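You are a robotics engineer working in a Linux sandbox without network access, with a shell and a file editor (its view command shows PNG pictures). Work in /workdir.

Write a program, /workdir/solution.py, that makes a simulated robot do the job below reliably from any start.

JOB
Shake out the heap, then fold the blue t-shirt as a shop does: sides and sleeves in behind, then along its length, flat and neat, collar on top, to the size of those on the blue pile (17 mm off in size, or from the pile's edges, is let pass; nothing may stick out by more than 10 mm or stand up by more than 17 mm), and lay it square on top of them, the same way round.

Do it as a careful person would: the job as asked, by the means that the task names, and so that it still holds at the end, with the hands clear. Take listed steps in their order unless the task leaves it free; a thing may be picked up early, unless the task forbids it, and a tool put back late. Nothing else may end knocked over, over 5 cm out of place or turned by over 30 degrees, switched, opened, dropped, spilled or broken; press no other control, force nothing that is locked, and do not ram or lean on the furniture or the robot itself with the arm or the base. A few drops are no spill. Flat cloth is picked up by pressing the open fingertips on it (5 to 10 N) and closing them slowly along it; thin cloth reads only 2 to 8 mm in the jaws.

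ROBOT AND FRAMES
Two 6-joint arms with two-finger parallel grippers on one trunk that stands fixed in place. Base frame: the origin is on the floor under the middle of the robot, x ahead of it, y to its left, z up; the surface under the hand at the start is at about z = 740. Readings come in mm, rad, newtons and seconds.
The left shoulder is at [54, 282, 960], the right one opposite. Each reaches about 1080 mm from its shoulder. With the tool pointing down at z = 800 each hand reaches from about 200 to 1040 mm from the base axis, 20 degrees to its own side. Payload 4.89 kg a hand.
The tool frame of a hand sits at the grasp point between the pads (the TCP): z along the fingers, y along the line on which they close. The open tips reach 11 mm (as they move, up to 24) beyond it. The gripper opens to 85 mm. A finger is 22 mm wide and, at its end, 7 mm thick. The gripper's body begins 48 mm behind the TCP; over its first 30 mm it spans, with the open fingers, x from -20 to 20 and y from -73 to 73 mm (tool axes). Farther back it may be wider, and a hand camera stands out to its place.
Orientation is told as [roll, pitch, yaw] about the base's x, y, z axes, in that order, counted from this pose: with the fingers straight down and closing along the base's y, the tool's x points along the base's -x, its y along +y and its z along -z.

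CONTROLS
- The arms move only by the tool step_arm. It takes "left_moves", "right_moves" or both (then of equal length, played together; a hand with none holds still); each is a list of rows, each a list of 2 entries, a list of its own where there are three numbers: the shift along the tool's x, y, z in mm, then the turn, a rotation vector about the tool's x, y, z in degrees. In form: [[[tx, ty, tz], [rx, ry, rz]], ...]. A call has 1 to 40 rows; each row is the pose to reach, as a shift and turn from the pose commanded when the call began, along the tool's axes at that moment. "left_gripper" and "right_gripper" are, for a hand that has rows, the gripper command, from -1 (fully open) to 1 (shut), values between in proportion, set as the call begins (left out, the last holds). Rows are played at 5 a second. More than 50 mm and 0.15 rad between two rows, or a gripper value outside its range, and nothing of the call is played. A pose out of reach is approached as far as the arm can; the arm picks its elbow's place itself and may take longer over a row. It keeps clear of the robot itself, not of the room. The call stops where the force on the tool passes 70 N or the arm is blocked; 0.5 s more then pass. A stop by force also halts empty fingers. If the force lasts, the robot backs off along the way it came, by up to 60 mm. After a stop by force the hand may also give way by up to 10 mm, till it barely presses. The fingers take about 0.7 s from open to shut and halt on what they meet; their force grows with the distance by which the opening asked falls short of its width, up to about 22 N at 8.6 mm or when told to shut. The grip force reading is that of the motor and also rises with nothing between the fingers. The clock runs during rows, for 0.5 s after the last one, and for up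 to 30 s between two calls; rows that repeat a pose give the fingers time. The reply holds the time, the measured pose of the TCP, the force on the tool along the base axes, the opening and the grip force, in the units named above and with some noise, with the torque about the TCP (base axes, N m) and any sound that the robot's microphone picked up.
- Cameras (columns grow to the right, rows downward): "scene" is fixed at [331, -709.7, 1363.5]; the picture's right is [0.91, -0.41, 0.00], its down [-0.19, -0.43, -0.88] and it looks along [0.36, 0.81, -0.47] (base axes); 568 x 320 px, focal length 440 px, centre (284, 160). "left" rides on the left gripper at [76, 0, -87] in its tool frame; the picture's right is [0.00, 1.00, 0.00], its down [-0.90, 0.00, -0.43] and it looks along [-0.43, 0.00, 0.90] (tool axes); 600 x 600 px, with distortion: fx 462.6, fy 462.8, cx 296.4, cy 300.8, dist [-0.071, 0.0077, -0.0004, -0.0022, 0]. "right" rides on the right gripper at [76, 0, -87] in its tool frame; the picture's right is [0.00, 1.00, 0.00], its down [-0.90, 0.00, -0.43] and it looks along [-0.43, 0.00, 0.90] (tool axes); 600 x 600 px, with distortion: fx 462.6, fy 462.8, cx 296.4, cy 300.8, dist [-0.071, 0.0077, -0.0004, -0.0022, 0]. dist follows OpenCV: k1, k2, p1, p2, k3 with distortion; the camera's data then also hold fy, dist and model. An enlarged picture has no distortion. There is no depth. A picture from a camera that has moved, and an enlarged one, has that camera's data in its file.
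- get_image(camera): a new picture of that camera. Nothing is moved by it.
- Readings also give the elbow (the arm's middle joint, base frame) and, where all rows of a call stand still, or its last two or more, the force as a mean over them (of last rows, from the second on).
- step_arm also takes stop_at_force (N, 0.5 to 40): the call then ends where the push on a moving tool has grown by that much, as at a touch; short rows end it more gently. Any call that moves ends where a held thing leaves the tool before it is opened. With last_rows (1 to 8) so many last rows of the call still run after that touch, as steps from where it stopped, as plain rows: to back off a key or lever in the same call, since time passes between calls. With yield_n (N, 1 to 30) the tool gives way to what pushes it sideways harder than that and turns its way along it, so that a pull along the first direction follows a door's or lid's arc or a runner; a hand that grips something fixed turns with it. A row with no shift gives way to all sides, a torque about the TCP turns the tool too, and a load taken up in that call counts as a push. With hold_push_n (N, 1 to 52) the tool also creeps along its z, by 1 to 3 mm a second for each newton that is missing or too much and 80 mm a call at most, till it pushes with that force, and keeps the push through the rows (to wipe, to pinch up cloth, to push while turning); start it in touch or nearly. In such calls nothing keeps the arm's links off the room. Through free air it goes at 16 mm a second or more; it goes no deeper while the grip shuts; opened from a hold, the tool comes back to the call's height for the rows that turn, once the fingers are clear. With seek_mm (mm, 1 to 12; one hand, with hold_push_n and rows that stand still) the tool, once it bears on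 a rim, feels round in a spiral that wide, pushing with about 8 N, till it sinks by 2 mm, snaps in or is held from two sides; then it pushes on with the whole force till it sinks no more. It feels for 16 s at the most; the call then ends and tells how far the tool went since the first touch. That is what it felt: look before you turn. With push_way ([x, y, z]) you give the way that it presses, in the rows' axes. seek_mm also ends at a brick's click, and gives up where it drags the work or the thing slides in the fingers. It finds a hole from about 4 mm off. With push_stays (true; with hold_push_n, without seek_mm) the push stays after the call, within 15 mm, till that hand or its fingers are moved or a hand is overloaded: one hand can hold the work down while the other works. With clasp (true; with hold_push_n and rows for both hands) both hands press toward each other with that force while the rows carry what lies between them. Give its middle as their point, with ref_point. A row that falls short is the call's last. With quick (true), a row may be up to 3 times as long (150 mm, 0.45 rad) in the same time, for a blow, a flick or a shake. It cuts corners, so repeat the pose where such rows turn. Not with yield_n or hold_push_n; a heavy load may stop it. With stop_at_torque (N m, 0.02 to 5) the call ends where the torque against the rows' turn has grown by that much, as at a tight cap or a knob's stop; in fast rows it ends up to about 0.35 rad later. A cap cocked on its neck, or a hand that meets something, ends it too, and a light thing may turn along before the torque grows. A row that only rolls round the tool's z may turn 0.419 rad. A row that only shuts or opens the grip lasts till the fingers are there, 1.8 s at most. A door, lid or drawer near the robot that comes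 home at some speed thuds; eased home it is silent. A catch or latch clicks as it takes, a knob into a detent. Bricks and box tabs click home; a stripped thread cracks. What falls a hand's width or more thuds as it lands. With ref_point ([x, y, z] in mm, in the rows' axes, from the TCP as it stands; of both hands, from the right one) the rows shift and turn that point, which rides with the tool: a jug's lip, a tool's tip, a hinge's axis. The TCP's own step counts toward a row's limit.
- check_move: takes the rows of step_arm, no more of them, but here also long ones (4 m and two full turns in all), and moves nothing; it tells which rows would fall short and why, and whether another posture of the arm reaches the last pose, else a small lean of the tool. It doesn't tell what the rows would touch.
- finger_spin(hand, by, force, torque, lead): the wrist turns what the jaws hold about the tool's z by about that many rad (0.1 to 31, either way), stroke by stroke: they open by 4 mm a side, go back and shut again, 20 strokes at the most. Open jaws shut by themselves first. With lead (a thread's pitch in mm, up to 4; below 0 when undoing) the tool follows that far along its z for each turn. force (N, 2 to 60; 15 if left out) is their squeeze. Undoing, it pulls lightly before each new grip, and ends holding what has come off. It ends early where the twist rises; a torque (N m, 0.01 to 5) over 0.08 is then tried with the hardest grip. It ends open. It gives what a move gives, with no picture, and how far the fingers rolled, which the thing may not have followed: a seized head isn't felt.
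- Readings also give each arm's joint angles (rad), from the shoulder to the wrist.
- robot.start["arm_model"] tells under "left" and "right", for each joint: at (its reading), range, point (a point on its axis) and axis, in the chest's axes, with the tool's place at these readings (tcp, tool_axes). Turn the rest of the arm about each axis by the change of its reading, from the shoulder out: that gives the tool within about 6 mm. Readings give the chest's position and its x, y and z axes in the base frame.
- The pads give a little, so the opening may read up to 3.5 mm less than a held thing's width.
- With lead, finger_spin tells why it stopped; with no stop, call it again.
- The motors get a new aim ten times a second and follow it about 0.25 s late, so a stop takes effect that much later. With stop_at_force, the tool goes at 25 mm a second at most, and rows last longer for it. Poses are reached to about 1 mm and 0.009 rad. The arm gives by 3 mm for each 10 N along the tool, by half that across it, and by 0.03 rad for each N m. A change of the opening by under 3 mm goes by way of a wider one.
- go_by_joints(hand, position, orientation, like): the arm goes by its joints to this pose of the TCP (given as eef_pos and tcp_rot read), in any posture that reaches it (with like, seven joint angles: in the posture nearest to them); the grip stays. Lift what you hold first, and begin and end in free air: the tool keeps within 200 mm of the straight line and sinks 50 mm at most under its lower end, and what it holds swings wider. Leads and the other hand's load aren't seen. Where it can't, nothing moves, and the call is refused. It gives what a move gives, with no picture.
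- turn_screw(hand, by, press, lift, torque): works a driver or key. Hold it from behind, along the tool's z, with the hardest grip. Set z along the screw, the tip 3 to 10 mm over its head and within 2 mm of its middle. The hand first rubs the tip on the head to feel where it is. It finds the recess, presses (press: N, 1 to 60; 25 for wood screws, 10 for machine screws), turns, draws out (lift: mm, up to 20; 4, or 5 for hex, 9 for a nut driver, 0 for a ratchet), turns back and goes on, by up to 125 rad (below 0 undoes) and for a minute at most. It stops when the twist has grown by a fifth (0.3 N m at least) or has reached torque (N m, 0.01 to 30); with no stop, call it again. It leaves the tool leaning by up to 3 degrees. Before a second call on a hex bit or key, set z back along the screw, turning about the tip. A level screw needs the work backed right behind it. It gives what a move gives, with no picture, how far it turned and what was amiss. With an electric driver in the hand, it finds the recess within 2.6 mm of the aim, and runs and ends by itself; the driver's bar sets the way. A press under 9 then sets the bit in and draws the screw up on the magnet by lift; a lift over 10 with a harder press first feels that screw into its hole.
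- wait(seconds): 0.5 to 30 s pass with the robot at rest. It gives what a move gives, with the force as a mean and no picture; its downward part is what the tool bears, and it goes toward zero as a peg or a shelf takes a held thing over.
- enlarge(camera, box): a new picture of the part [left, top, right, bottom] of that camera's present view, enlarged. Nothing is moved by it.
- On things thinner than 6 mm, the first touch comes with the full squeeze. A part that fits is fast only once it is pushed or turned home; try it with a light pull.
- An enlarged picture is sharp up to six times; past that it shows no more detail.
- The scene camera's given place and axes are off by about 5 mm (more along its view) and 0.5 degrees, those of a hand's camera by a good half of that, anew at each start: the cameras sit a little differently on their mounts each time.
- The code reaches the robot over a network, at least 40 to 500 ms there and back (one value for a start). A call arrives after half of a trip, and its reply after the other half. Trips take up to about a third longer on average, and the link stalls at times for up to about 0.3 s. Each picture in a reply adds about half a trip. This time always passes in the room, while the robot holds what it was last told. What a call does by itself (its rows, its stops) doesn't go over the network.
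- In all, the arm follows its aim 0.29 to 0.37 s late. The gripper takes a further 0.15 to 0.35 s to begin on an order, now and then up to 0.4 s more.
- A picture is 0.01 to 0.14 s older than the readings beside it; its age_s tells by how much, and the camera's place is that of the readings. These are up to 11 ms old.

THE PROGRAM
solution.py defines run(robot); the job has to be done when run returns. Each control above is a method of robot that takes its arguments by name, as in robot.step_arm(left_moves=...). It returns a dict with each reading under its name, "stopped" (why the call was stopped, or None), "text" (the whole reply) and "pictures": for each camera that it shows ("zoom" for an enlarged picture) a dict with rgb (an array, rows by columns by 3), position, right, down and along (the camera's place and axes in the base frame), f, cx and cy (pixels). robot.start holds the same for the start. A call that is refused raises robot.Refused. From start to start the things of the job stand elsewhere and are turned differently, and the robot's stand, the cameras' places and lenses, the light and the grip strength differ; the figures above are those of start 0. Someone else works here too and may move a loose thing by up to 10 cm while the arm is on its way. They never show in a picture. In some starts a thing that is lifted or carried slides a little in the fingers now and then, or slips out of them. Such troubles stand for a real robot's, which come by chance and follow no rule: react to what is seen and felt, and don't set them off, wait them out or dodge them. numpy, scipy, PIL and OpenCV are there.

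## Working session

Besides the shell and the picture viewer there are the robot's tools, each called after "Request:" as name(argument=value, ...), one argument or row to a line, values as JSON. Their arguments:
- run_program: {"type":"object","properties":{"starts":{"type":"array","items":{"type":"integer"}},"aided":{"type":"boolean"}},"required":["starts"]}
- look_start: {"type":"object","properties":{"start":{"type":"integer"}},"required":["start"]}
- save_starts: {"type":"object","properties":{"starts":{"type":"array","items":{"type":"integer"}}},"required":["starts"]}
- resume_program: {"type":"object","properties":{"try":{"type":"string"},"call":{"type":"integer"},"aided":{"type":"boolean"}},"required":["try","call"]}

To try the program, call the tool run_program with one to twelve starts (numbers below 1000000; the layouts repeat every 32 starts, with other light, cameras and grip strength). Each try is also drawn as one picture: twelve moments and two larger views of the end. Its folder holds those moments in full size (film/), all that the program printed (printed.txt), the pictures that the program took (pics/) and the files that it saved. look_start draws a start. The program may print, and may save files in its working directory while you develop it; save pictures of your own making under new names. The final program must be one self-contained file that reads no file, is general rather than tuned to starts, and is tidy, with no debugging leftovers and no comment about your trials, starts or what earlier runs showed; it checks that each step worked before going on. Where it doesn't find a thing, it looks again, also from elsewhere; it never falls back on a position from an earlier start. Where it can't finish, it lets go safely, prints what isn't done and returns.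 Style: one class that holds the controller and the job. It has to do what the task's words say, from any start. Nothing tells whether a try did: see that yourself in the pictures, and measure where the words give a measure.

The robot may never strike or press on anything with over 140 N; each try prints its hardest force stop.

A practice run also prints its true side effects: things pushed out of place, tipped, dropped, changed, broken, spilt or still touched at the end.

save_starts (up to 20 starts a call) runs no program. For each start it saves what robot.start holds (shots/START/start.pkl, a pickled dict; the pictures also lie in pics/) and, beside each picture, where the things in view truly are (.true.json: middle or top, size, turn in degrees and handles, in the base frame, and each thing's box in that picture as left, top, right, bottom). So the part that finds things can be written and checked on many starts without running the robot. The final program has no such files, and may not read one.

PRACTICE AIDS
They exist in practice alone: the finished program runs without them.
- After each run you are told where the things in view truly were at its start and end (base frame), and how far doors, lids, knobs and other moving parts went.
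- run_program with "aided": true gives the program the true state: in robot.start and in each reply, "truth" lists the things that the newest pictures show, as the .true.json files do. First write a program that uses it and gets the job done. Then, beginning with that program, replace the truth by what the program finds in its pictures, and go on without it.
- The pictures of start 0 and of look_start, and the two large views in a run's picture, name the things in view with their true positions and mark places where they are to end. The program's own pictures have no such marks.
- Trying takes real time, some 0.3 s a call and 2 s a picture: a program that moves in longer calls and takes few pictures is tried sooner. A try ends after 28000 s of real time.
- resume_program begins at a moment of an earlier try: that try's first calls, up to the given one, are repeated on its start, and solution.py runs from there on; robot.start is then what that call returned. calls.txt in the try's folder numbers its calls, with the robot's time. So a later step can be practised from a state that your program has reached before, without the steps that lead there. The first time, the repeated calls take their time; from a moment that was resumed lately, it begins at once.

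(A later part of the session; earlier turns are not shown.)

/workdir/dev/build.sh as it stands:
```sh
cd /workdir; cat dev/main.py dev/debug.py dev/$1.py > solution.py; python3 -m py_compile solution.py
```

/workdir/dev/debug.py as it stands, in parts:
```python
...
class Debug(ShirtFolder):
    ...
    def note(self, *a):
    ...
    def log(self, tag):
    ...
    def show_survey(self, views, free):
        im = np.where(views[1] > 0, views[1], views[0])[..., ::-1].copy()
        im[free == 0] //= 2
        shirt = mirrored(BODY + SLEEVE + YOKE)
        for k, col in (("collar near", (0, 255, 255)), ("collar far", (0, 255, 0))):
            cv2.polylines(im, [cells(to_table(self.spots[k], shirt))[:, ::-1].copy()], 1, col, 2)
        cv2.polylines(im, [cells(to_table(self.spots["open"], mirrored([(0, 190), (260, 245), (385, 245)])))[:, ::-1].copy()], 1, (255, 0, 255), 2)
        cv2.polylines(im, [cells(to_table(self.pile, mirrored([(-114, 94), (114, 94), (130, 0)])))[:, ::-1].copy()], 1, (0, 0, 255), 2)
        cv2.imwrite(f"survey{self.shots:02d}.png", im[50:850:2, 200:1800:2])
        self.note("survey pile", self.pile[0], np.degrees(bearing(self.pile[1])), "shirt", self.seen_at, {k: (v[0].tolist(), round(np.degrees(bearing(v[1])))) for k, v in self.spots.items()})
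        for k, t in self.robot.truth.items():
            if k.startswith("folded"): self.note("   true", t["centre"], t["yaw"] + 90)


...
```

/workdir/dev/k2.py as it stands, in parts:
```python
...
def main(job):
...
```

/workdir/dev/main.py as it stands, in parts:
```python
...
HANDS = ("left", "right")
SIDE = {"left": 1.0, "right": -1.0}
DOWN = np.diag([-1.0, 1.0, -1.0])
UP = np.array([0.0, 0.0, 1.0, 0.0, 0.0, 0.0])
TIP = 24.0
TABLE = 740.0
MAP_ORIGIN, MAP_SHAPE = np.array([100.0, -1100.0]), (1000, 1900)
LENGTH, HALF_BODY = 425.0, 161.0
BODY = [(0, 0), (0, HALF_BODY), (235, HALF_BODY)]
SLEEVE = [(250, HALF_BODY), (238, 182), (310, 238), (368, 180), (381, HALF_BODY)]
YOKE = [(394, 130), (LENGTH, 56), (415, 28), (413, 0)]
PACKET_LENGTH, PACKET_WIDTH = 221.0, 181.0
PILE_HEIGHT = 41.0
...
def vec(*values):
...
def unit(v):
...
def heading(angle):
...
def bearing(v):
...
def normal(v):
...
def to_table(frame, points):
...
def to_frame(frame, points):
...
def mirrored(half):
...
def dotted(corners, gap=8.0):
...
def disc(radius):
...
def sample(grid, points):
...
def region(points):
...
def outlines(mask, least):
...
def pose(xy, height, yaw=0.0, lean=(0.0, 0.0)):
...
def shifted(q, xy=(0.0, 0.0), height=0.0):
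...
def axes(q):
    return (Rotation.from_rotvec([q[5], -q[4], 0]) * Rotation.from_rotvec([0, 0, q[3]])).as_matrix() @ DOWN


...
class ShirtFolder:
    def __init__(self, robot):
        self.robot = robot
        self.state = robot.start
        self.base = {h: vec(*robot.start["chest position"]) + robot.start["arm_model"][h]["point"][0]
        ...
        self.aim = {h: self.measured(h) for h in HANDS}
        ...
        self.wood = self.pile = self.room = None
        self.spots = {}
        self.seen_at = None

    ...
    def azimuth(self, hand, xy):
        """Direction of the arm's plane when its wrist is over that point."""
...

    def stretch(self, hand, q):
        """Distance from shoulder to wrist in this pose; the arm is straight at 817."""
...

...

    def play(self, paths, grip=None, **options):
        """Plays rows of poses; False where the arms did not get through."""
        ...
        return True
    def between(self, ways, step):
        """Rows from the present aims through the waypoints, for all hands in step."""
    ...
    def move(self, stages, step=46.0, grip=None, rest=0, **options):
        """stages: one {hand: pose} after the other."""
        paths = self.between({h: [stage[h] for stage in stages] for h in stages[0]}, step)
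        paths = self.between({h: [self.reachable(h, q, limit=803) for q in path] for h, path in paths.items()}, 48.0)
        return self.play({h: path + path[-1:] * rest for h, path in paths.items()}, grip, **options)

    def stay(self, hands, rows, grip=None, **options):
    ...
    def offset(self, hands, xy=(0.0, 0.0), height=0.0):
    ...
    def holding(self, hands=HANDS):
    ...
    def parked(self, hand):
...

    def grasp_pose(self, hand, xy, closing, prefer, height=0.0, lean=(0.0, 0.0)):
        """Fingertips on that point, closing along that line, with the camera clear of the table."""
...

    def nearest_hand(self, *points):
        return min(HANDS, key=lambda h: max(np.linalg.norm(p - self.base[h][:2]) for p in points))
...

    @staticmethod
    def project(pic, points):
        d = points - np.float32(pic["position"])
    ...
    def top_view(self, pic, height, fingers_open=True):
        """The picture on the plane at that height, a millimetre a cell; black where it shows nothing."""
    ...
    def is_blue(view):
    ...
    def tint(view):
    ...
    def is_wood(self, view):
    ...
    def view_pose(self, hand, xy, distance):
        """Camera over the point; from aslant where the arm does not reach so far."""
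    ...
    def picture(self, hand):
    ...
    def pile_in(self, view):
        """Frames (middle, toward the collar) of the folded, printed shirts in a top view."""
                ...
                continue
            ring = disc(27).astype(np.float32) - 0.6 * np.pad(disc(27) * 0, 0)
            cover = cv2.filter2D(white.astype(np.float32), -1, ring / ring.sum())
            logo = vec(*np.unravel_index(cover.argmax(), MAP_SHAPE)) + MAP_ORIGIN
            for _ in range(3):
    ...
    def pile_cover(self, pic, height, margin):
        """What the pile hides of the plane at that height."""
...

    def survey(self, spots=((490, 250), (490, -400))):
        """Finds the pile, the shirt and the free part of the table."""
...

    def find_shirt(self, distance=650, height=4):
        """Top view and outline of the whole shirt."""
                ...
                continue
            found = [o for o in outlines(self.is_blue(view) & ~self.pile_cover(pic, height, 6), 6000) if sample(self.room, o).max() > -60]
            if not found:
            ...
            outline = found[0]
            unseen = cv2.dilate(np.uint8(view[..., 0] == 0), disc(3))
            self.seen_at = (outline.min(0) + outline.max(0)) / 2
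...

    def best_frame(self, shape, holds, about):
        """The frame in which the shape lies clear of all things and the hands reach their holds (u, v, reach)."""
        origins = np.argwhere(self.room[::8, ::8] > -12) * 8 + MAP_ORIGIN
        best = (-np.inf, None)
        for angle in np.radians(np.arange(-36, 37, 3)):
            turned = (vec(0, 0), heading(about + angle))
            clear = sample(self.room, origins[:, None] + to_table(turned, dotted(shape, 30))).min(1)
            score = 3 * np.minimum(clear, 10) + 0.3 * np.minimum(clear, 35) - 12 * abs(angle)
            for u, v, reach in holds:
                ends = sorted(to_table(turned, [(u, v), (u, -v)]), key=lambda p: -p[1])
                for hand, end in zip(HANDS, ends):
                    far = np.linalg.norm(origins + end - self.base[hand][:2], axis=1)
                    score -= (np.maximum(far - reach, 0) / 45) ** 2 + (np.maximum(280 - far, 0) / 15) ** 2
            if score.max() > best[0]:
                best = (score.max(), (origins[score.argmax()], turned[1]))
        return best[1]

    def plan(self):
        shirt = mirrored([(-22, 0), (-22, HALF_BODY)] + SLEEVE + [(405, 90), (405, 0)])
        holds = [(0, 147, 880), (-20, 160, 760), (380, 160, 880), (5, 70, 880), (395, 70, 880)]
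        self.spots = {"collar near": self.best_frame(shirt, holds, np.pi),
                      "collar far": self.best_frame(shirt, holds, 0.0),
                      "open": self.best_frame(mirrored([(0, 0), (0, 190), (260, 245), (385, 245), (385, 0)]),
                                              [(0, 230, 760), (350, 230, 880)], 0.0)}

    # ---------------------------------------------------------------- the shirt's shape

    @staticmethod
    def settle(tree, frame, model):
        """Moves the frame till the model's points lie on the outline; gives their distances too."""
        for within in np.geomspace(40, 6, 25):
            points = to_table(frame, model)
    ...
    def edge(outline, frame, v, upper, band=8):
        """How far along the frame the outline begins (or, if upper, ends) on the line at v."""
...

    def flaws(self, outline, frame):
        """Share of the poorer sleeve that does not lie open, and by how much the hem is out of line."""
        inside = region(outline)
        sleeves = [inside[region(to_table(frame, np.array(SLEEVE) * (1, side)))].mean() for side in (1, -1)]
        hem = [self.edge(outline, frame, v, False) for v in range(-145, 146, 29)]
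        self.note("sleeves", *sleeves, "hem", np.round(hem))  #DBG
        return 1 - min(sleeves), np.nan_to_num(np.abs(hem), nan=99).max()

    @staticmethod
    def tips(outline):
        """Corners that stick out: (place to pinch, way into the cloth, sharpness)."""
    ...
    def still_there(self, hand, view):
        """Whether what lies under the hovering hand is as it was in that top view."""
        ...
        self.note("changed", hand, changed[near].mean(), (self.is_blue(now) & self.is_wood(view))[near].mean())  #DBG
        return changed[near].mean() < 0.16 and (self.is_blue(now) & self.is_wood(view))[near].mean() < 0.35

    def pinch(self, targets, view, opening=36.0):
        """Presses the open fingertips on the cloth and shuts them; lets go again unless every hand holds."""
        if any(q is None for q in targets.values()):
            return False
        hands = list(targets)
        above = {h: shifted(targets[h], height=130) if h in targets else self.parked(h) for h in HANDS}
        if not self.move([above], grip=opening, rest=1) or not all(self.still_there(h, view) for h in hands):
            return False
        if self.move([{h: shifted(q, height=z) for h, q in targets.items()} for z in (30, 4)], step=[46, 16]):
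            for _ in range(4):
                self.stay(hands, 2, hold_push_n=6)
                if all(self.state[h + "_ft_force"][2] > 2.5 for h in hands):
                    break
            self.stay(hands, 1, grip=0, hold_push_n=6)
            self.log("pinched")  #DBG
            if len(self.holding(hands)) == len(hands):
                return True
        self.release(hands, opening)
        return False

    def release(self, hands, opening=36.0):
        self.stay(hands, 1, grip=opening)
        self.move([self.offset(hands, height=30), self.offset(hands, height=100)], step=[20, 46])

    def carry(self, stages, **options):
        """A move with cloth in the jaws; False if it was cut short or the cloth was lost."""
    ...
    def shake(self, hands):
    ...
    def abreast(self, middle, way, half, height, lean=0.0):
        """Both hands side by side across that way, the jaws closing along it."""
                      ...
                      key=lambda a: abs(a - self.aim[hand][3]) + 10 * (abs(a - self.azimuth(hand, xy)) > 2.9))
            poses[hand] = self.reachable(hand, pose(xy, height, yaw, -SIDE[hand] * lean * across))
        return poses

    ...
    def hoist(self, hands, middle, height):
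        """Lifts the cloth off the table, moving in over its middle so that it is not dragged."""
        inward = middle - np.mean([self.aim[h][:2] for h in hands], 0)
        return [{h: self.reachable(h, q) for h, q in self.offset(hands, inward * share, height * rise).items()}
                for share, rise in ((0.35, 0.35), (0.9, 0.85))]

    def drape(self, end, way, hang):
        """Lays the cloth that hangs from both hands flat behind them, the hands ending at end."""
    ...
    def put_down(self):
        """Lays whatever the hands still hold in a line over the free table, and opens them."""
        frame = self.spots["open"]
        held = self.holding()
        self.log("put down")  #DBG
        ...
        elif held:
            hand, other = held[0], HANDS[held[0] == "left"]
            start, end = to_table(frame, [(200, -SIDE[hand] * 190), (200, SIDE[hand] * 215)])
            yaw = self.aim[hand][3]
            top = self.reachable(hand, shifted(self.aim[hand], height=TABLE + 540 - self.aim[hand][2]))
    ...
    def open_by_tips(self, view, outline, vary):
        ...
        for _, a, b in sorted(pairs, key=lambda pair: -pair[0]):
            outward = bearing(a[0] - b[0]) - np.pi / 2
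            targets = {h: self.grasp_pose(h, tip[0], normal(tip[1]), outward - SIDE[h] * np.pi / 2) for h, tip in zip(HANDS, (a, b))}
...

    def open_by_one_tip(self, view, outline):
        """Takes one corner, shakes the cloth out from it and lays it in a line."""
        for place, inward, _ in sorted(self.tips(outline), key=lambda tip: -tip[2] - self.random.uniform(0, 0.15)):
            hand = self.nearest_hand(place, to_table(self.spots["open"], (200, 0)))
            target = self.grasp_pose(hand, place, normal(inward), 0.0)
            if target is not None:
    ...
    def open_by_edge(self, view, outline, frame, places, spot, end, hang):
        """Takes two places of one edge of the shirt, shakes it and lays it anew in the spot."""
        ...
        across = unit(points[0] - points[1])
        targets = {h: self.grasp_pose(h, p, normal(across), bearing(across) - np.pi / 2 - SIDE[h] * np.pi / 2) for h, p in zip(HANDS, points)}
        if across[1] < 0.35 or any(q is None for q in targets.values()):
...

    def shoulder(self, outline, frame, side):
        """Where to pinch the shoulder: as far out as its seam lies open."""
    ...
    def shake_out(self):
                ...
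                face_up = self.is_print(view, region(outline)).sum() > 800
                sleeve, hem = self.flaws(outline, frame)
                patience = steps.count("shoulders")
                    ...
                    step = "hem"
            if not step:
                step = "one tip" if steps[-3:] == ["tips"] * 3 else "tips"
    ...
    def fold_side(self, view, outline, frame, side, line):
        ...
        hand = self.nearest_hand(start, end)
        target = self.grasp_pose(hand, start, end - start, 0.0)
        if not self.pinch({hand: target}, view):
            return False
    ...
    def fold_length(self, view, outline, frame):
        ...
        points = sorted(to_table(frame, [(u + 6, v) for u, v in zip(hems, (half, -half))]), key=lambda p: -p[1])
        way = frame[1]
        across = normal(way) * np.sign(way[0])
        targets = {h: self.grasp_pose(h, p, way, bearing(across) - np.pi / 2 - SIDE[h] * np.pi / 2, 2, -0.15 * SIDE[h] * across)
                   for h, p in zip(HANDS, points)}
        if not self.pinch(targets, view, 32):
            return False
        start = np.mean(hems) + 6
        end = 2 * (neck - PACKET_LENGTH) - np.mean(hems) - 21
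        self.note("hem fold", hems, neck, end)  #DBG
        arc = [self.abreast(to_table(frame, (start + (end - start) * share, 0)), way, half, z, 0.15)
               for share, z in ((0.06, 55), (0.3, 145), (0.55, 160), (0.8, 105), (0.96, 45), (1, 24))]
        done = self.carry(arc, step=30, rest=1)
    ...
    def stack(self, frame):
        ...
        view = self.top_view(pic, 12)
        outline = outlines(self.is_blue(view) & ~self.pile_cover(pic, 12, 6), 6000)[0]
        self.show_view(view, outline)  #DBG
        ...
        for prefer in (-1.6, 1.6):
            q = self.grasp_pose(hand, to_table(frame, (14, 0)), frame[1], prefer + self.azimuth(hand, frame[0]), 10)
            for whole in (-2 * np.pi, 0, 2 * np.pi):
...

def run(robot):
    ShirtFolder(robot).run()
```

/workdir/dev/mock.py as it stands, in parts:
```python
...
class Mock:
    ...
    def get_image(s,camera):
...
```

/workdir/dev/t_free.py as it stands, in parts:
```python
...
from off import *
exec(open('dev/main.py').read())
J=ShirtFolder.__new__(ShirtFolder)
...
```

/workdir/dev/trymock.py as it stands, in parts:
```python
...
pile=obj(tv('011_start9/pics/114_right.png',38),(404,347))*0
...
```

View /workdir/view/s.png

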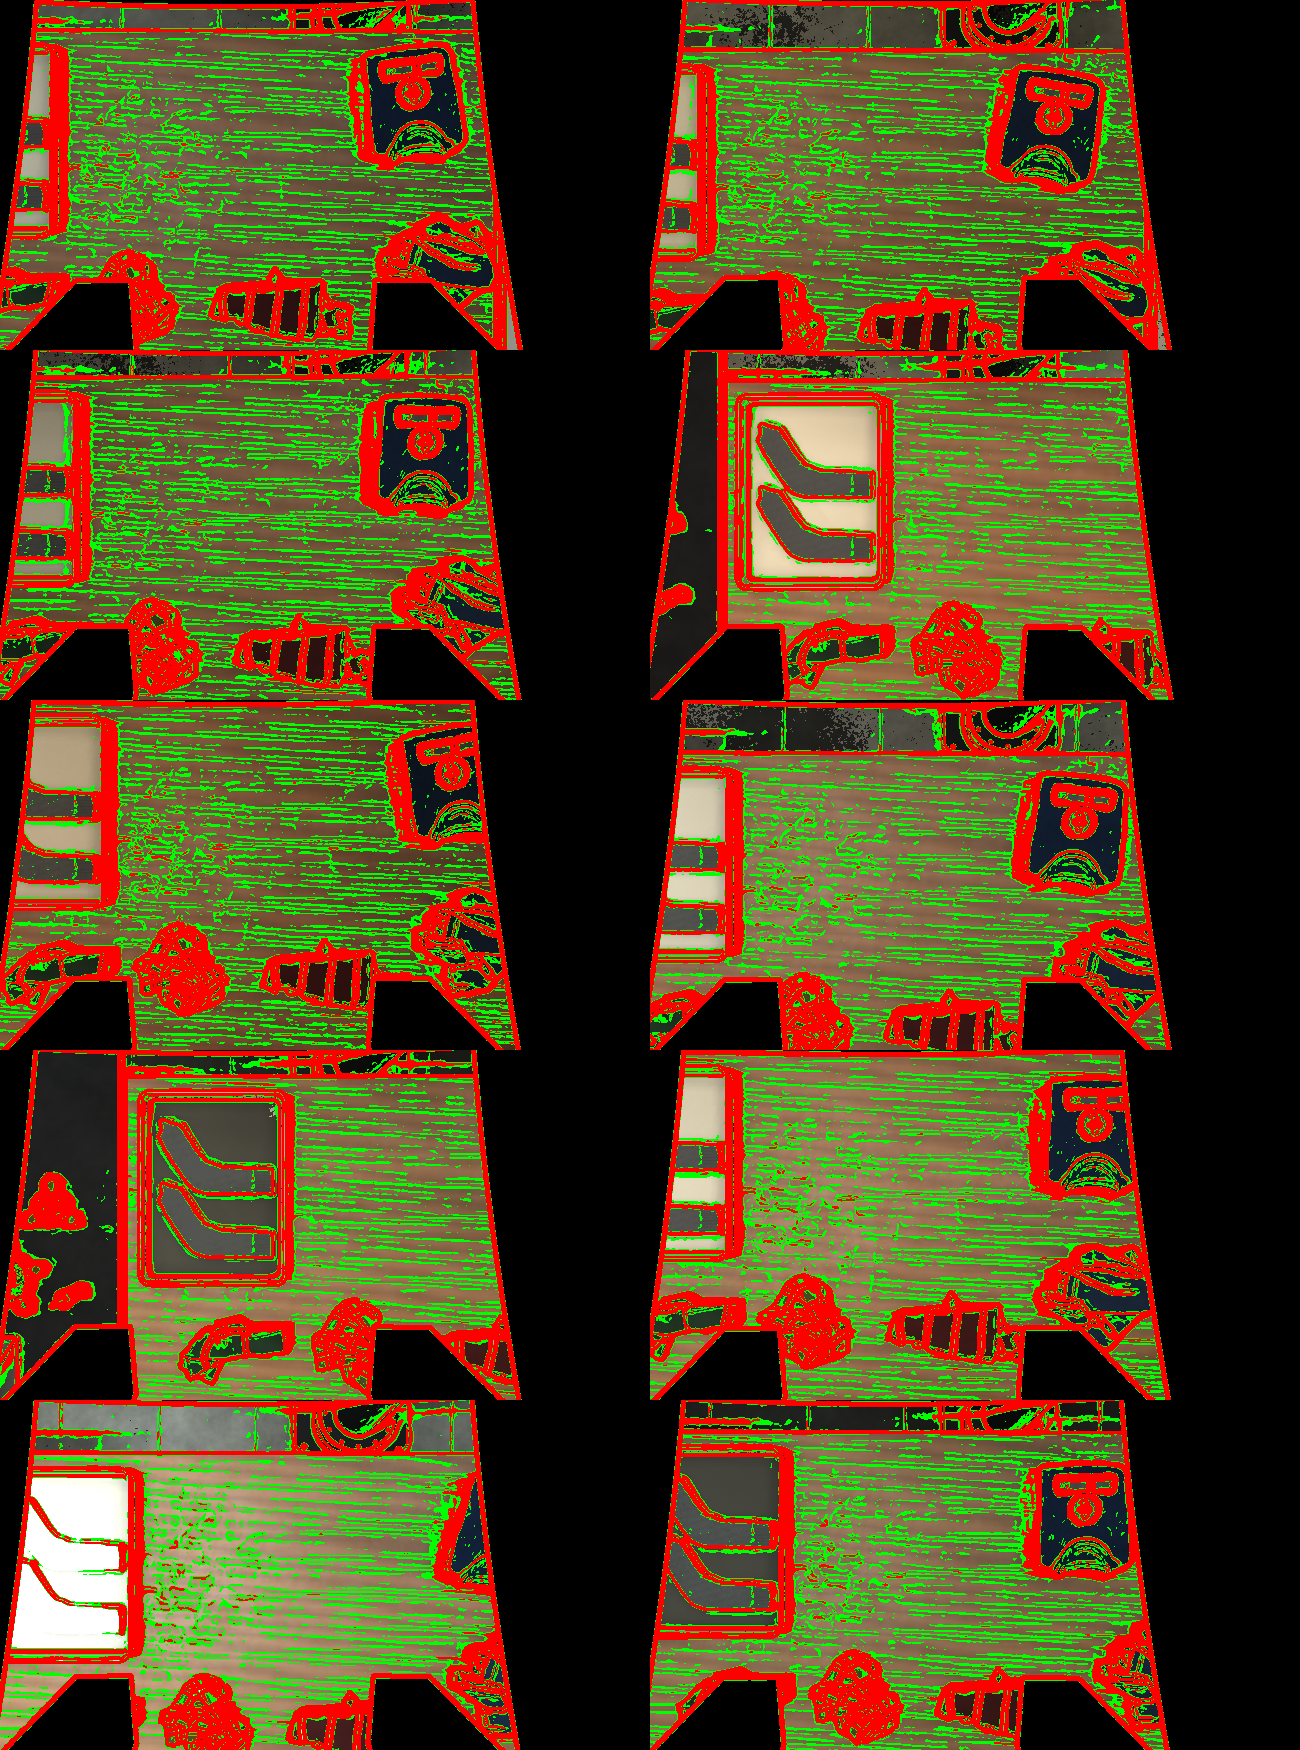

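```bash
cd /workdir; cat > dev/patch1.py <<'E'
import re
s=open('dev/main.py').read()
def cut(name_from, name_to, new):
    global s
    a=s.index(name_from); b=s.index(name_to,a)
    s=s[:a]+new+s[b:]
def rep(a,b,n=1):
    global s
    assert s.count(a)>=1,a
    s=s.replace(a,b) if n==0 else s.replace(a,b,n)

rep('''SIDE = {"left": 1.0, "right": -1.0}
''','''SIDE = {"left": 1.0, "right": -1.0}
OTHER = {"left": "right", "right": "left"}
''')
rep('''UP = np.array([0.0, 0.0, 1.0, 0.0, 0.0, 0.0])
''','')
rep('''    return (Rotation.from_rotvec([q[5], -q[4], 0]) * Rotation.from_rotvec([0, 0, q[3]])).as_matrix() @ DOWN''',
'''    return cv2.Rodrigues(vec(q[5], -q[4], 0))[0] @ cv2.Rodrigues(vec(0, 0, q[3]))[0] @ DOWN''')
rep('''        self.spots = {}
''','''        self.known, self.blocked = np.zeros(MAP_SHAPE, bool), np.zeros(MAP_SHAPE, bool)
''')

cut('    def stretch(self','    def play(self','''    def wrist(self, hand, q):
        """The two wrist joints in this pose, and the arm's outward and inward directions."""
        z = axes(q)[:, 2]
        outer = q[:3] - (242 + TIP) * z
        out = heading(self.azimuth(hand, outer))
        x, y = normal(out)
        inner = outer - 100 * unit(vec(-z[2] * y, z[2] * x, z[0] * y - z[1] * x))
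        return outer, inner, vec(*out, 0), -SIDE[hand] * vec(x, y, 0)

    def stretch(self, hand, q):
        """Distance from shoulder to wrist in this pose; the arm is straight at 817."""
        _, inner, out, _ = self.wrist(hand, q)
        return float(np.hypot((inner - self.base[hand]) @ out, inner[2] - self.base[hand][2]))

    def upper_arm(self, hand, q):
        """Points along the shoulder and the upper arm in this pose."""
        _, inner, out, inward = self.wrist(hand, q)
        base, far = self.base[hand], self.stretch(hand, q)
        rise = np.arctan2(inner[2] - base[2], (inner - base) @ out) + np.arccos(min(1.0, (far ** 2 + 26961) / (850 * far)))
        shoulder = base + 150 * inward
        return np.vstack([base, np.linspace(shoulder, shoulder + 425 * (np.cos(rise) * out + vec(0, 0, np.sin(rise))), 10)])

    def reachable(self, hand, q, other=None, way=None, spare=18.0):
        """The pose, leaned (along way, if given) till it is within reach and clear of the robot itself."""
        q, base = q.copy(), self.base[hand][:2]
        arm = self.upper_arm(OTHER[hand], self.parked(OTHER[hand]) if other is None else other)
        for _ in range(60):
            outer, inner, _, inward = self.wrist(hand, q)
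            body = np.vstack([np.linspace(q[:3], outer, 7)[2:], inner, inner - 127 * inward, q[:3] + axes(q) @ vec(55, 0, -114)])
            gaps = (body[:, None] - arm).reshape(-1, 3)
            gap = gaps[np.linalg.norm(gaps, axis=1).argmin()]
            push = unit(q[:2] - base) * (float(self.stretch(hand, q) > 803 - spare) - (np.linalg.norm(outer[:2] - base) < 250 + spare))
            push = push - unit(gap[:2]) * (np.linalg.norm(gap) < 175 + spare / 2)
            if not push.any() or np.linalg.norm(q[4:]) > 1.15:
                break
            q[4:] += 0.02 * (unit(push) if way is None else way * np.sign(way @ push))
        return q

    def eased(self, poses, spare=18.0):
        alone = {h: self.reachable(h, q, spare=spare) for h, q in poses.items()}
        return {h: self.reachable(h, q, alone.get(OTHER[h], self.aim[OTHER[h]]), spare=spare) for h, q in alone.items()}

''')
cut('        paths = self.between({h: [stage[h]','        return self.play({h: path + path[-1:]','''        hands = list(stages[0])
        paths = self.between({h: [stage[h] for stage in stages] for h in hands}, step)
        rows = [self.eased(dict(zip(hands, row)), spare=0) for row in zip(*paths.values())]
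        paths = self.between({h: [row[h] for row in rows] for h in hands}, 48.0)
''')
cut('    def grasp_pose(self','    def nearest_hand','''    def grasp_pose(self, hand, xy, closing, prefer, partner=None, slack=0.0, height=0.0, lean=(0.0, 0.0)):
        """Fingertips on that point, closing about along that line, with fingers and camera clear of other things."""
        other = None if partner is None else self.reachable(OTHER[hand], pose(partner, 0))
        options = []
        for off in np.linspace(-slack, slack, 1 + 2 * int(np.ceil(slack / 0.3))):
            line = heading(bearing(closing) + off)
            room = sample(self.room, xy + np.outer((-45, -25, 25, 45), line))
            for yaw in bearing(line) + np.pi * np.arange(-2.5, 3):
                if abs(yaw - self.azimuth(hand, xy)) > 2.75 or room[1:3].min() < -14:
                    continue
                q = self.reachable(hand, pose(xy, height, yaw, lean), other, normal(line), 8.0)
                tilt = np.linalg.norm(q[4:])
                q[2] += 11 * np.sin(tilt)
                camera = q[:3] + axes(q) @ vec(100, 0, -99)
                if tilt < 0.85 and camera[2] - TABLE > (18 if sample(self.room, camera[:2]) > 20 else 52):
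                    options.append((abs(yaw - prefer) + abs(off) + 2 * tilt + max(0, -room.min()) / 8, q))
        return min(options, key=lambda option: option[0])[1] if options else None

    def grasp_poses(self, points, closings, slack, inward=0.0, height=0.0):
        """For the left and the right hand, cameras outward; None if one of them has no pose."""
        across = unit(points[0] - points[1])
        poses = {h: self.grasp_pose(h, p, closing, bearing(across) - (1 + SIDE[h]) * np.pi / 2, partner, slack, height, -inward * SIDE[h] * across)
                 for h, p, closing, partner in zip(HANDS, points, closings, points[::-1])}
        return None if any(q is None for q in poses.values()) else poses

''')
rep('''            ring = disc(27).astype(np.float32) - 0.6 * np.pad(disc(27) * 0, 0)
            cover = cv2.filter2D(white.astype(np.float32), -1, ring / ring.sum())
''','''            cover = cv2.filter2D(white.astype(np.float32), -1, disc(27).astype(np.float32))
''')
cut('    def survey(self','    def find_shirt','''    def chart(self, pic, view, height):
        """Enters what the view shows in the map of the free table; gives the outlines of loose blue cloth."""
        cloth = outlines(self.is_blue(view) & ~self.pile_cover(pic, height, 6), 4000)
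        light = cv2.GaussianBlur(np.log(view.astype(np.float32) + 8), (0, 0), 2)
        edges = np.hypot(cv2.Sobel(light, -1, 1, 0), cv2.Sobel(light, -1, 0, 1)).max(-1) > 0.22
        parts = cv2.connectedComponents(np.uint8(edges | ~self.is_wood(view)))[1]
        seen = cv2.erode(np.uint8(view[..., 0] > 0), disc(8)) > 0
        self.known |= seen
        for outline in cloth:
            seen &= cv2.dilate(np.uint8(region(outline)), disc(22)) == 0
        self.blocked[seen] = ((parts > 0) & (np.bincount(parts.ravel())[parts] > 500))[seen]
        free = self.known & ~self.blocked & ~region(to_table(self.pile, mirrored([(-112, 95), (122, 95)])))
        parts = cv2.connectedComponents(cv2.morphologyEx(np.uint8(free), cv2.MORPH_OPEN, disc(12)))[1]
        free = np.uint8(parts == np.bincount(parts[parts > 0], minlength=2).argmax())
        self.room = cv2.distanceTransform(free, cv2.DIST_L2, 5) - cv2.distanceTransform(1 - free, cv2.DIST_L2, 5)
        return cloth

    def on_table(self, cloth):
        return next((outline for outline in cloth if sample(self.room, outline).max() > -60), None)

    def survey(self, spots):
        """Finds the pile, the shirt and the free part of the table."""
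        self.move([{h: self.view_pose(h, xy, 720) for h, xy in zip(HANDS, spots)}], grip=85, rest=1)
        pics = [self.picture(h) for h in HANDS]
        piles = [(np.linalg.norm(frame[0] - pic["position"][:2]), frame)
                 for pic in pics for frame in self.pile_in(self.top_view(pic, PILE_HEIGHT - 3))]
        if not piles:
            return False
        self.pile = min(piles, key=lambda pile: pile[0])[1]
        views = [self.top_view(pic, 4) for pic in pics]
        around = to_table(self.pile, dotted(mirrored([(-140, 0), (-140, 135), (160, 135), (160, 0)]), 3))
        self.wood = np.median(np.vstack([sample(self.tint(view), around)[sample(view[..., 0], around) > 0] for view in views]), 0)
        self.blocked[:] = self.known[:] = False
        cloth = [outline for pic, view in zip(pics, views) for outline in self.chart(pic, view, 4)]
        shirt = self.on_table(sorted(cloth, key=len, reverse=True))
        self.seen_at = None if shirt is None else shirt.mean(0)
        self.show_survey(views, self.room > 0)  #DBG
        return True

''')
cut('            found = [o for o in outlines(self.is_blue(view) & ~self.pile_cover(pic, height, 6), 6000)','            unseen = ','''            outline = self.on_table(self.chart(pic, view, height))
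            if outline is None:
                self.seen_at = None
                continue
''')
cut('    def best_frame(self','    # ---------------------------------------------------------------- the shirt\'s shape','''    def best_frame(self, shape, holds, about):
        """The frame in which the shape lies clear of all things and the hands reach their holds (u, v, reach)."""
        origins = np.argwhere(self.room[::8, ::8] > -12) * 8 + MAP_ORIGIN
        origins = origins[origins[:, 0] < 850]
        rim = dotted(shape, 35)
        best = (np.inf, None)
        for angle in np.radians(np.arange(-24, 25, 4)):
            turned = (vec(0, 0), heading(about + angle))
            clear = sample(self.room, origins[:, None] + to_table(turned, np.vstack([rim, (rim[::3] + rim.mean(0)) / 2])))
            cost = 2 * np.maximum(-clear.min(1), 0) + 0.4 * (np.maximum(35 - clear, 0) ** 2).mean(1) + 12 * abs(angle)
            for u, v, reach in holds:
                ends = sorted(to_table(turned, [(u, v), (u, -v)]), key=lambda p: -p[1])
                for hand, end in zip(HANDS, ends):
                    own, other = (np.linalg.norm(origins + end - self.base[h][:2], axis=1) for h in (hand, OTHER[hand]))
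                    cost += (np.maximum(own - reach, 0) / 40) ** 2 + np.maximum(own - reach - 115, 0)
                    cost += (np.maximum(340 - other, 0) / 35) ** 2
            if cost.min() < best[0]:
                best = (cost.min(), (origins[cost.argmin()], turned[1]))
        return best[1]

    def spot(self, collar_far):
        """Where the open shirt has room."""
        shirt = mirrored([(-18, 0), (-18, HALF_BODY)] + SLEEVE + [(394, 130), (412, 56), (412, 0)])
        return self.best_frame(shirt, [(0, 145, 880), (5, 68, 880), (395, 68, 880)], 0.0 if collar_far else np.pi)

    def open_spot(self):
        """Where there is room for the shirt held by its cuffs, which end at u = 355."""
        return self.best_frame(mirrored([(20, 0), (20, 185), (260, 200), (300, 262), (380, 262), (380, 0)]),
                               [(355, 230, 880), (50, 145, 880)], 0.0)

''')
rep("changed[near].mean() < 0.16 and (self.is_blue(now) & self.is_wood(view))[near].mean() < 0.35","changed[near].mean() < 0.25 and (self.is_blue(now) & self.is_wood(view))[near].mean() < 0.4")
cut('    def pinch(self','    def release(self','''    def pinch(self, targets, view, opening=36.0):
        """Presses the open fingertips on the cloth and shuts them; lets go again unless every hand holds."""
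        hands = list(targets)
        above = {h: shifted(targets[h], height=130) if h in targets else self.parked(h) for h in HANDS}
        if not self.move([above], grip=opening, rest=1) or not all(self.still_there(h, view) for h in hands):
            return False
        if self.move([{h: shifted(q, height=z) for h, q in targets.items()} for z in (52, 4)], step=[46, 12]):
            for _ in range(4):
                self.stay(hands, 2, hold_push_n=6)
                if all(self.state[h + "_ft_force"][2] > 2.5 for h in hands):
                    break
            self.stay(hands, 1, grip=0, hold_push_n=6)
            self.log("pinched")  #DBG
            for _ in range(2):
                weak = [h for h in self.holding(hands) if self.state[h + "_finger_force"] < 12]
                if weak:
                    self.stay(weak, 1, grip=max(self.state[h + "_grip_width"] for h in weak) + 3.5, hold_push_n=6)
                    self.stay(weak, 1, grip=0, hold_push_n=6)
                    self.log("pinched anew")  #DBG
            if len(self.holding(hands)) == len(hands):
                return True
        self.release(hands, opening)
        return False

''')
rep('''            poses[hand] = self.reachable(hand, pose(xy, height, yaw, -SIDE[hand] * lean * across))
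        return poses''','''            poses[hand] = pose(xy, height, yaw, -SIDE[hand] * lean * across)
        return self.eased(poses)''')
rep('''[{h: self.reachable(h, q) for h, q in self.offset(hands, inward * share, height * rise).items()}
                for share''','''[self.eased(self.offset(hands, inward * share, height * rise)) for share''')
rep('''    def drape(self, end''','''    def tauten(self, most, slack):
        """Draws the hands apart till the cloth between them pulls, and gives a little back."""
        across = unit(self.aim["left"][:2] - self.aim["right"][:2])
        self.carry([{h: shifted(self.aim[h], SIDE[h] * across * max(1, most - self.span()) / 2) for h in HANDS}], stop_at_force=2.5)
        self.log(f"taut {self.span():.0f}")  #DBG
        return self.carry([{h: shifted(self.aim[h], -SIDE[h] * across * slack / 2) for h in HANDS}])

    def drape(self, end''')
rep('''        frame = self.spots["open"]
        held = self.holding()''','''        frame = self.open_spot()
        held = self.holding()''')
rep('''hand, other = held[0], HANDS[held[0] == "left"]''','''hand, other = held[0], OTHER[held[0]]''')
rep('''            start, end = to_table(frame, [(200, -SIDE[hand] * 190), (200, SIDE[hand] * 215)])
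''','''            start, end = to_table(frame, [(200, -SIDE[hand] * 150), (200, SIDE[hand] * 215)])
            if self.stretch(hand, self.reachable(hand, pose(start, 540))) > 790:
                start = to_table(frame, (200, 0))
''')
cut('            outward = bearing(a[0] - b[0])','    def open_by_one_tip','''            targets = self.grasp_poses([a[0], b[0]], [normal(a[1]), normal(b[1])], 0.3)
            if targets:
                break
        else:
            return self.open_by_one_tip(view, outline)
        frame = self.open_spot()
        if not self.pinch(targets, view, 40):
            return
        top = self.abreast(to_table(frame, (100, 0)), frame[1], max(80.0, self.span() / 2 - 20), 520)
        done = self.carry(self.hoist(HANDS, outline.mean(0), 520) + [top])
        for _ in range(2):
            done = done and self.tauten(500, 20) and self.shake(HANDS)
        if not (done and self.drape(to_table(frame, (355, 0)), frame[1], 325)):
            self.put_down()

''')
rep('''self.nearest_hand(place, to_table(self.spots["open"], (200, 0)))
            target = self.grasp_pose(hand, place, normal(inward), 0.0)''','''self.nearest_hand(place, middle)
            target = self.grasp_pose(hand, place, normal(inward), 0.0, slack=0.6)''')
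rep('''        for place, inward, _ in sorted(self.tips''','''        middle = to_table(self.open_spot(), (200, 0))
        for place, inward, _ in sorted(self.tips''')
cut('        targets = {h: self.grasp_pose(h, p, normal(across)','    def shoulder(self','''        targets = self.grasp_poses(points, [normal(across)] * 2, 0.5) if across[1] > 0.35 else None
        if not targets:
            return False
        if self.pinch(targets, view):
            way, span = spot[1] * np.sign(end - LENGTH / 2), self.span()
            end = to_table(spot, (end, 0))
            top = self.abreast(end - way * (hang - 50), way, span / 2 - 2, hang + 75)
            if not (self.carry(self.hoist(HANDS, outline.mean(0), hang + 75) + [top]) and self.tauten(span + 30, 6)
                    and self.shake(HANDS) and self.drape(end, way, hang)):
                self.put_down()
        return True

''')
cut('    def flaws(self','    @staticmethod\n    def tips','''    def flaws(self, outline, frame):
        """How far the shorter sleeve stands out, and by how much the hem, the sides or the neck are out of line."""
        u, v = to_frame(frame, outline).T
        sleeves = [np.max(side * v[(u > 255) & (u < 345)], initial=0) for side in (1, -1)]
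        hem = [self.edge(outline, frame, line, False) for line in range(-145, 146, 29)]
        sides = np.abs(v[(u > 20) & (u < 215)]) - HALF_BODY
        self.note("sleeves", *sleeves, "hem", np.round(hem), "sides", sides.min(), sides.max(), "neck", u.max())  #DBG
        return min(sleeves), max(np.nan_to_num(np.abs(hem), nan=99).max(), np.abs(sides).max(), LENGTH - u.max())

''')
cut('                sleeve, hem = self.flaws','            if not step:','''                sleeve, body = self.flaws(outline, frame)
                patience = max(0, len(steps) - 3)
                clear = sample(self.room, to_table(frame, mirrored(BODY))).min() > -12
                if not face_up and clear and sleeve > 178 and body < 11 + patience and abs(frame[1][0]) > 0.85:
                    return view, outline, frame
                collar_far = (frame[1][0] > 0) != face_up
                if sleeve <= 178 or face_up:
                    places = [self.shoulder(outline, frame, side) for side in (1, -1)]
                    level = np.mean([u for u, _ in places])
                    if self.open_by_edge(view, outline, frame, places, self.spot(collar_far), level, level - 6):
                        step = "shoulders"
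            if state and not step and steps[-3:] != ["hem"] * 3:
                places = [(self.edge(outline, frame, v, False) + 6, v) for v in (145, -145)]
                spot = self.spot(state == "flat" and collar_far)
                if np.isfinite(places).all() and self.open_by_edge(view, outline, frame, places, spot, 6, LENGTH - 12):
                    step = "hem"
''')
rep('''        target = self.grasp_pose(hand, start, end - start, 0.0)
        if not self.pinch({hand: target}, view):''','''        target = self.grasp_pose(hand, start, end - start, 0.0, slack=1.5)
        if target is None or not self.pinch({hand: target}, view):''')
cut('        way = frame[1]\n        across = normal(way) * np.sign(way[0])\n        targets','        start = np.mean(hems)','''        way = frame[1]
        targets = self.grasp_poses(points, [way] * 2, 0.3, 0.15, 2)
        if not targets or not self.pinch(targets, view, 32):
            return False
''')
rep('''prefer + self.azimuth(hand, frame[0]), 10)''','''prefer + self.azimuth(hand, frame[0]), height=10)''')
open('dev/main.py','w').write(s)
d=open('dev/debug.py').read()
d=d.replace('''        for k, col in (("collar near", (0, 255, 255)), ("collar far", (0, 255, 0))):''','''        self.spots = {"collar near": self.spot(False), "collar far": self.spot(True), "open": self.open_spot()}
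        for k, col in (("collar near", (0, 255, 255)), ("collar far", (0, 255, 0))):''')
open('dev/debug.py','w').write(d)
E
python3 dev/patch1.py; cat dev/trymock.py dev/mock.py | head -120
```

```text
import sys,os; sys.path.insert(0,'/workdir/dev')
from mock import *
os.makedirs('/tmp/m',exist_ok=True); os.chdir('/tmp/m')
out=sys.stdout
exec(open('/workdir/solution.py').read().replace('sys.stdout = open("log.txt", "w", buffering=1)',''))
S=ShirtFolder.__new__(ShirtFolder)
def tv(f,h=4): return S.top_view(load('/workdir/runs/'+f),h)
def obj(view,near):
    o=min(outlines(S.is_blue(view),6000),key=lambda o:np.linalg.norm(o.mean(0)-near)); return view*region(o)[...,None].astype('u1')
import glob
def picsof(r): return [f[len('/workdir/runs/'):] for f in sorted(glob.glob(f'/workdir/runs/{r}/pics/*.png')) if 'scene' not in f]
base=np.zeros((*MAP_SHAPE,3),'u1'); base[:]=(110,115,100); base[152:865,0:1660]=(150,105,72)
base[185:570,400:762]=(230,225,200); base[615:760,835:1000]=(220,190,70); base[635:760,1070:1350]=(170,50,50)
pile=obj(tv('011_start9/pics/114_right.png',38),(404,347))*0
p=load('/workdir/runs/006_start14/pics/002_left.png'); v=obj(S.top_view(p,38),(474,84)); pile=np.roll(v,(-60,260),(0,1))
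P6=picsof('006_start9'); print(P6)
seq=[obj(tv(P6[-5]),(711,397)),obj(tv(P6[-2]),(450,-50)),obj(tv(picsof('007_start9')[-1]),(500,-50)),obj(tv(picsof('009_start9')[-2]),(500,-50))]
def poly(pts):
    im=np.zeros_like(base); im[region(to_table((vec(690,-50),vec(-1,0)),pts))]=(60,100,160); return im
seq.append(poly(mirrored(BODY+SLEEVE+YOKE)))
half=np.array(BODY+SLEEVE+YOKE,float)
seq.append(poly(np.vstack([[(0,0),(0,90),(410,90),(425,56)],half[::-1]*(1,-1)])))
seq.append(poly(mirrored([(0,90),(410,90),(425,56),(413,0)])))
seq.append(poly(mirrored([(204,90),(410,90),(425,56),(413,0)])))
seq.append(base*0)
def world(n):
    s=seq[min(n,len(seq)-1)]; return np.where(s.any(-1,keepdims=True),s,base),pile
run(Mock(world))
"""Kinematic stand-in: checks row limits and shows stored top views."""
import sys,os,pickle,json,cv2,numpy as np
from scipy.spatial.transform import Rotation as R
sys.path.insert(0,'/workdir/dev'); from off import load
DOWN=np.diag([-1.,1,-1])
class Refused(Exception): pass
class Mock:
    Refused=Refused
    def __init__(s,world):
        s.start=pickle.load(open('/workdir/shots/9/start.pkl','rb')); s.st=dict(s.start); s.world=world; s.t=0; s.rel=0
        s.P={h:np.array(s.start[h+'_eef_pos'],float) for h in('left','right')}; s.F={h:DOWN.copy() for h in s.P}; s.yaw={h:0. for h in s.P}
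    def step_arm(s,**k):
        st=dict(s.st); st['stopped']=None; st['text']=''; rel=False
        for h in s.P:
            if h+'_moves' not in k: continue
            rows=k[h+'_moves']; assert 1<=len(rows)<=40
            p0,F0=s.P[h].copy(),s.F[h].copy(); lim=3 if k.get('quick') else 1
            if 'stop_at_force' in k: rows=rows[:max(1,len(rows)-1)]
            for t,r in rows:
                p=p0+F0@np.array(t); F=F0@R.from_rotvec(r,degrees=True).as_matrix()
                d=R.from_matrix(F@s.F[h].T).as_rotvec()
                assert np.linalg.norm(p-s.P[h])<=50*lim and np.linalg.norm(d)<=.15*lim,(h,np.linalg.norm(p-s.P[h]),d)
                s.yaw[h]+=d[2]; s.P[h],s.F[h]=p,F
            st[h+'_eef_pos']=s.P[h].tolist(); st[h+'_tcp_rot']=R.from_matrix(s.F[h]@DOWN.T).as_euler('xyz').tolist()
            st[h+'_joint angles']=[0]*6+[s.yaw[h]*(1 if h=='left' else -1)]
            st[h+'_ft_force']=[0,0,6 if 'hold_push_n' in k else 0]
            if h+'_gripper' in k:
                w=max(3,(1-k[h+'_gripper'])*42.5)
                if st[h+'_grip_width']<5<w: rel=True
                st[h+'_grip_width']=w
        s.rel+=rel; s.t+=.2*len(rows)+.8; st['time_s']=s.t
        if 'stop_at_force' in k: st['stopped']='touch'
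        s.st=st; return st
    def get_image(s,camera):
        F,P=s.F[camera],s.P[camera]
        pic=dict(position=P+F@[76,0,-87],right=F@[0,1,0],down=F@[-.902,0,-.431],along=F@[-.431,0,.902],f=462.6,cx=296.4,cy=300.8)
        v,u=np.indices((600,600)); d=((u-pic['cx'])/pic['f'])[...,None]*pic['right']+((v-pic['cy'])/pic['f'])[...,None]*pic['down']+pic['along']
        def hit(z):
            g=pic['position']+d*((z-pic['position'][2])/d[...,2])[...,None]; return (g[...,1]+1100).astype('f4'),(g[...,0]-100).astype('f4')
        low,high=s.world(s.rel)
        a=cv2.remap(low,*hit(744),cv2.INTER_LINEAR); b=cv2.remap(high,*hit(778),cv2.INTER_LINEAR)
        pic['rgb']=np.where(cv2.erode(b,np.ones((3,3)))>0,b,a)
        return dict(s.st,pictures={camera:pic})
```

```bash
cd /workdir; python3 - <<'E'
s=open('dev/main.py').read()
def rep(a,b):
    global s
    assert a in s,a
    s=s.replace(a,b,1)
rep("room[1:3].min() < -14","room[1:3].min() < -8")
rep('''        arc = [self.abreast(to_table(frame, (start + (end - start) * share, 0)), way, half, z, 0.15)
''','''        arc = [self.eased({h: shifted(q, way * (end - start) * share, z - 2) for h, q in targets.items()})
''')
rep("PACKET_LENGTH, PACKET_WIDTH = 221.0, 181.0","PACKET_LENGTH, PACKET_WIDTH = 222.0, 183.0")
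rep('''        outline = outlines(self.is_blue(view) & ~self.pile_cover(pic, 12, 6), 6000)[0]''','''        outline = self.on_table(self.chart(pic, view, 12))''')
open('dev/main.py','w').write(s)
E
cat > dev/m1.py <<'E'
def main(job):
    job.shoulder_v = 165
    log = job.log
    def limited(tag):
        log(tag)
        if tag.startswith("step") and job.state["time_s"] > 215: raise RuntimeError("time")
    job.log = limited
    job.run()
    job.finale()
E
python3 - <<'E'
d=open('/workdir/dev/debug.py').read()
d=d.replace('''

def run(robot):''','''    def finale(self):
        hand = self.nearest_hand(self.pile[0])
        print("    finale from c", self.robot.calls)
        for dy in (-45, 45):
            q = self.view_pose(hand, self.pile[0], 400)
            self.move([{hand: shifted(q, (0, dy))}], grip=85, rest=2); self.picture(hand)
        q = self.view_pose(hand, self.pile[0], 400)
        self.move([{hand: pose(to_table(self.pile, (250, 0)), 140, 0, (-0.55, 0))}], grip=85, rest=2); self.picture(hand)
        self.move([{h: self.parked(h) for h in HANDS}], grip=85)
        self.robot.get_image(camera="scene")
        self.shirt()
        for k, t in self.robot.truth.items():
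            if "blue" in k: print("   ", k, t["centre"], t.get("size"), t.get("yaw"))


def run(robot):''')
open('/workdir/dev/debug.py','w').write(d)
E
bash dev/build.sh m1; time python3 dev/trymock.py 2>&1 | cut -c1-180 | tail -50
```

```text
['006_start9/pics/000_left.png', '006_start9/pics/000_right.png', '006_start9/pics/002_left.png', '006_start9/pics/003_right.png', '006_start9/pics/006_left.png', '006_start9/pics/
    survey pile [414.96 350.15] -12.85 shirt [710.72 394.16] {'collar near': ([684.0, -4.0], 180), 'collar far': ([300.0, 36.0], 0), 'open': ([276.0, -36.0], 0)}
    view 1 c 5 origin [418.0, 99.0]
    fit 0 0
    changed left 0.0 0.0
    changed right 0.0 0.0
[15s r6 c11] pinched l:[648, 485, 4] L0.00 F[0, 0, 6] w3 g0.0 r:[689, 299, 6] L0.22 F[0, 0, 6] w3 g0.1
[17s r6 c13] pinched anew l:[648, 485, 4] L0.00 F[0, 0, 6] w3 g0.0 r:[689, 299, 6] L0.22 F[0, 0, 6] w3 g0.1
[19s r6 c15] pinched anew l:[648, 485, 4] L0.00 F[0, 0, 6] w3 g0.0 r:[689, 299, 6] L0.22 F[0, 0, 6] w3 g0.1
    SHORT c 17 touch 
[26s r6 c17] taut 415 l:[376, 172, 520] L0.00 F[0, 0, 0] w3 g0.0 r:[376, -244, 520] L0.00 F[0, 0, 0] w3 g0.1
    SHORT c 20 touch 
[30s r6 c20] taut 448 l:[376, 188, 520] L0.00 F[0, 0, 0] w3 g0.0 r:[376, -260, 520] L0.00 F[0, 0, 0] w3 g0.1
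[37s r6 c23] laid l:[631, 178, 10] L0.00 F[0, 0, 0] w3 g0.0 r:[631, -250, 10] L0.00 F[0, 0, 0] w3 g0.1
[40s r6 c25] step tips l:[631, 178, 110] L0.00 F[0, 0, 0] w36.0 g0.0 r:[631, -250, 110] L0.00 F[0, 0, 0] w36.0 g0.1
    view 2 c 27 origin [179.0, -350.0]
    fit 0.97 0.96
    sleeves 213.75 230.06 hem [-5. -5. -2.  2. 10.  7.  5.  2.  2. -0.  2.] sides -8.88 0.22 neck 426.93
    changed right 0.0 0.0
[51s r8 c32] pinched l:[430, 500, 400] L0.00 F[0, 0, 0] w36.0 g0.0 r:[429, -257, 4] L0.00 F[0, 0, 6] w3 g0.1
[53s r8 c34] pinched anew l:[430, 500, 400] L0.00 F[0, 0, 0] w36.0 g0.0 r:[429, -257, 4] L0.00 F[0, 0, 6] w3 g0.1
[55s r8 c36] pinched anew l:[430, 500, 400] L0.00 F[0, 0, 0] w36.0 g0.0 r:[429, -257, 4] L0.00 F[0, 0, 6] w3 g0.1
    view 3 c 41 origin [178.0, -350.0]
    first side [73.49 83.5 ]
    changed left 0.0 0.0
[71s r9 c46] pinched l:[436, 24, 4] L0.00 F[0, 0, 6] w3 g0.0 r:[430, -500, 400] L0.00 F[0, 0, 0] w36.0 g0.1
[73s r9 c48] pinched anew l:[436, 24, 4] L0.00 F[0, 0, 6] w3 g0.0 r:[430, -500, 400] L0.00 F[0, 0, 0] w36.0 g0.1
[75s r9 c50] pinched anew l:[436, 24, 4] L0.00 F[0, 0, 6] w3 g0.0 r:[430, -500, 400] L0.00 F[0, 0, 0] w36.0 g0.1
    survey pile [414.96 350.15] -12.85 shirt None {'collar near': ([684.0, -4.0], 180), 'collar far': ([300.0, 36.0], 0), 'open': ([276.0, -36.0], 0)}
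    survey pile [414.96 350.15] -12.85 shirt None {'collar near': ([684.0, -4.0], 180), 'collar far': ([300.0, 36.0], 0), 'open': ([276.0, -36.0], 0)}
    survey pile [414.96 350.15] -12.85 shirt None {'collar near': ([684.0, -4.0], 180), 'collar far': ([300.0, 36.0], 0), 'open': ([276.0, -36.0], 0)}
    survey pile [414.96 350.15] -12.85 shirt None {'collar near': ([684.0, -4.0], 180), 'collar far': ([300.0, 36.0], 0), 'open': ([276.0, -36.0], 0)}
    survey pile [414.96 350.15] -12.85 shirt None {'collar near': ([684.0, -4.0], 180), 'collar far': ([300.0, 36.0], 0), 'open': ([276.0, -36.0], 0)}
Traceback (most recent call last):
  File "<string>", line 959, in run
  File "<string>", line 970, in main
  File "<string>", line 870, in run
  File "<string>", line 778, in fold_sides
  File "<string>", line 421, in find_shirt
RuntimeError: the shirt is not to be seen on the table
[91s r28 c70] end l:[515, 259, 596] L0.19 F[0, 0, 0] w85.0 g0.0 r:[537, -400, 594] L0.23 F[0, 0, 0] w85.0 g0.1
real	0m30.220s
user	0m28.399s
sys	0m2.384s
```

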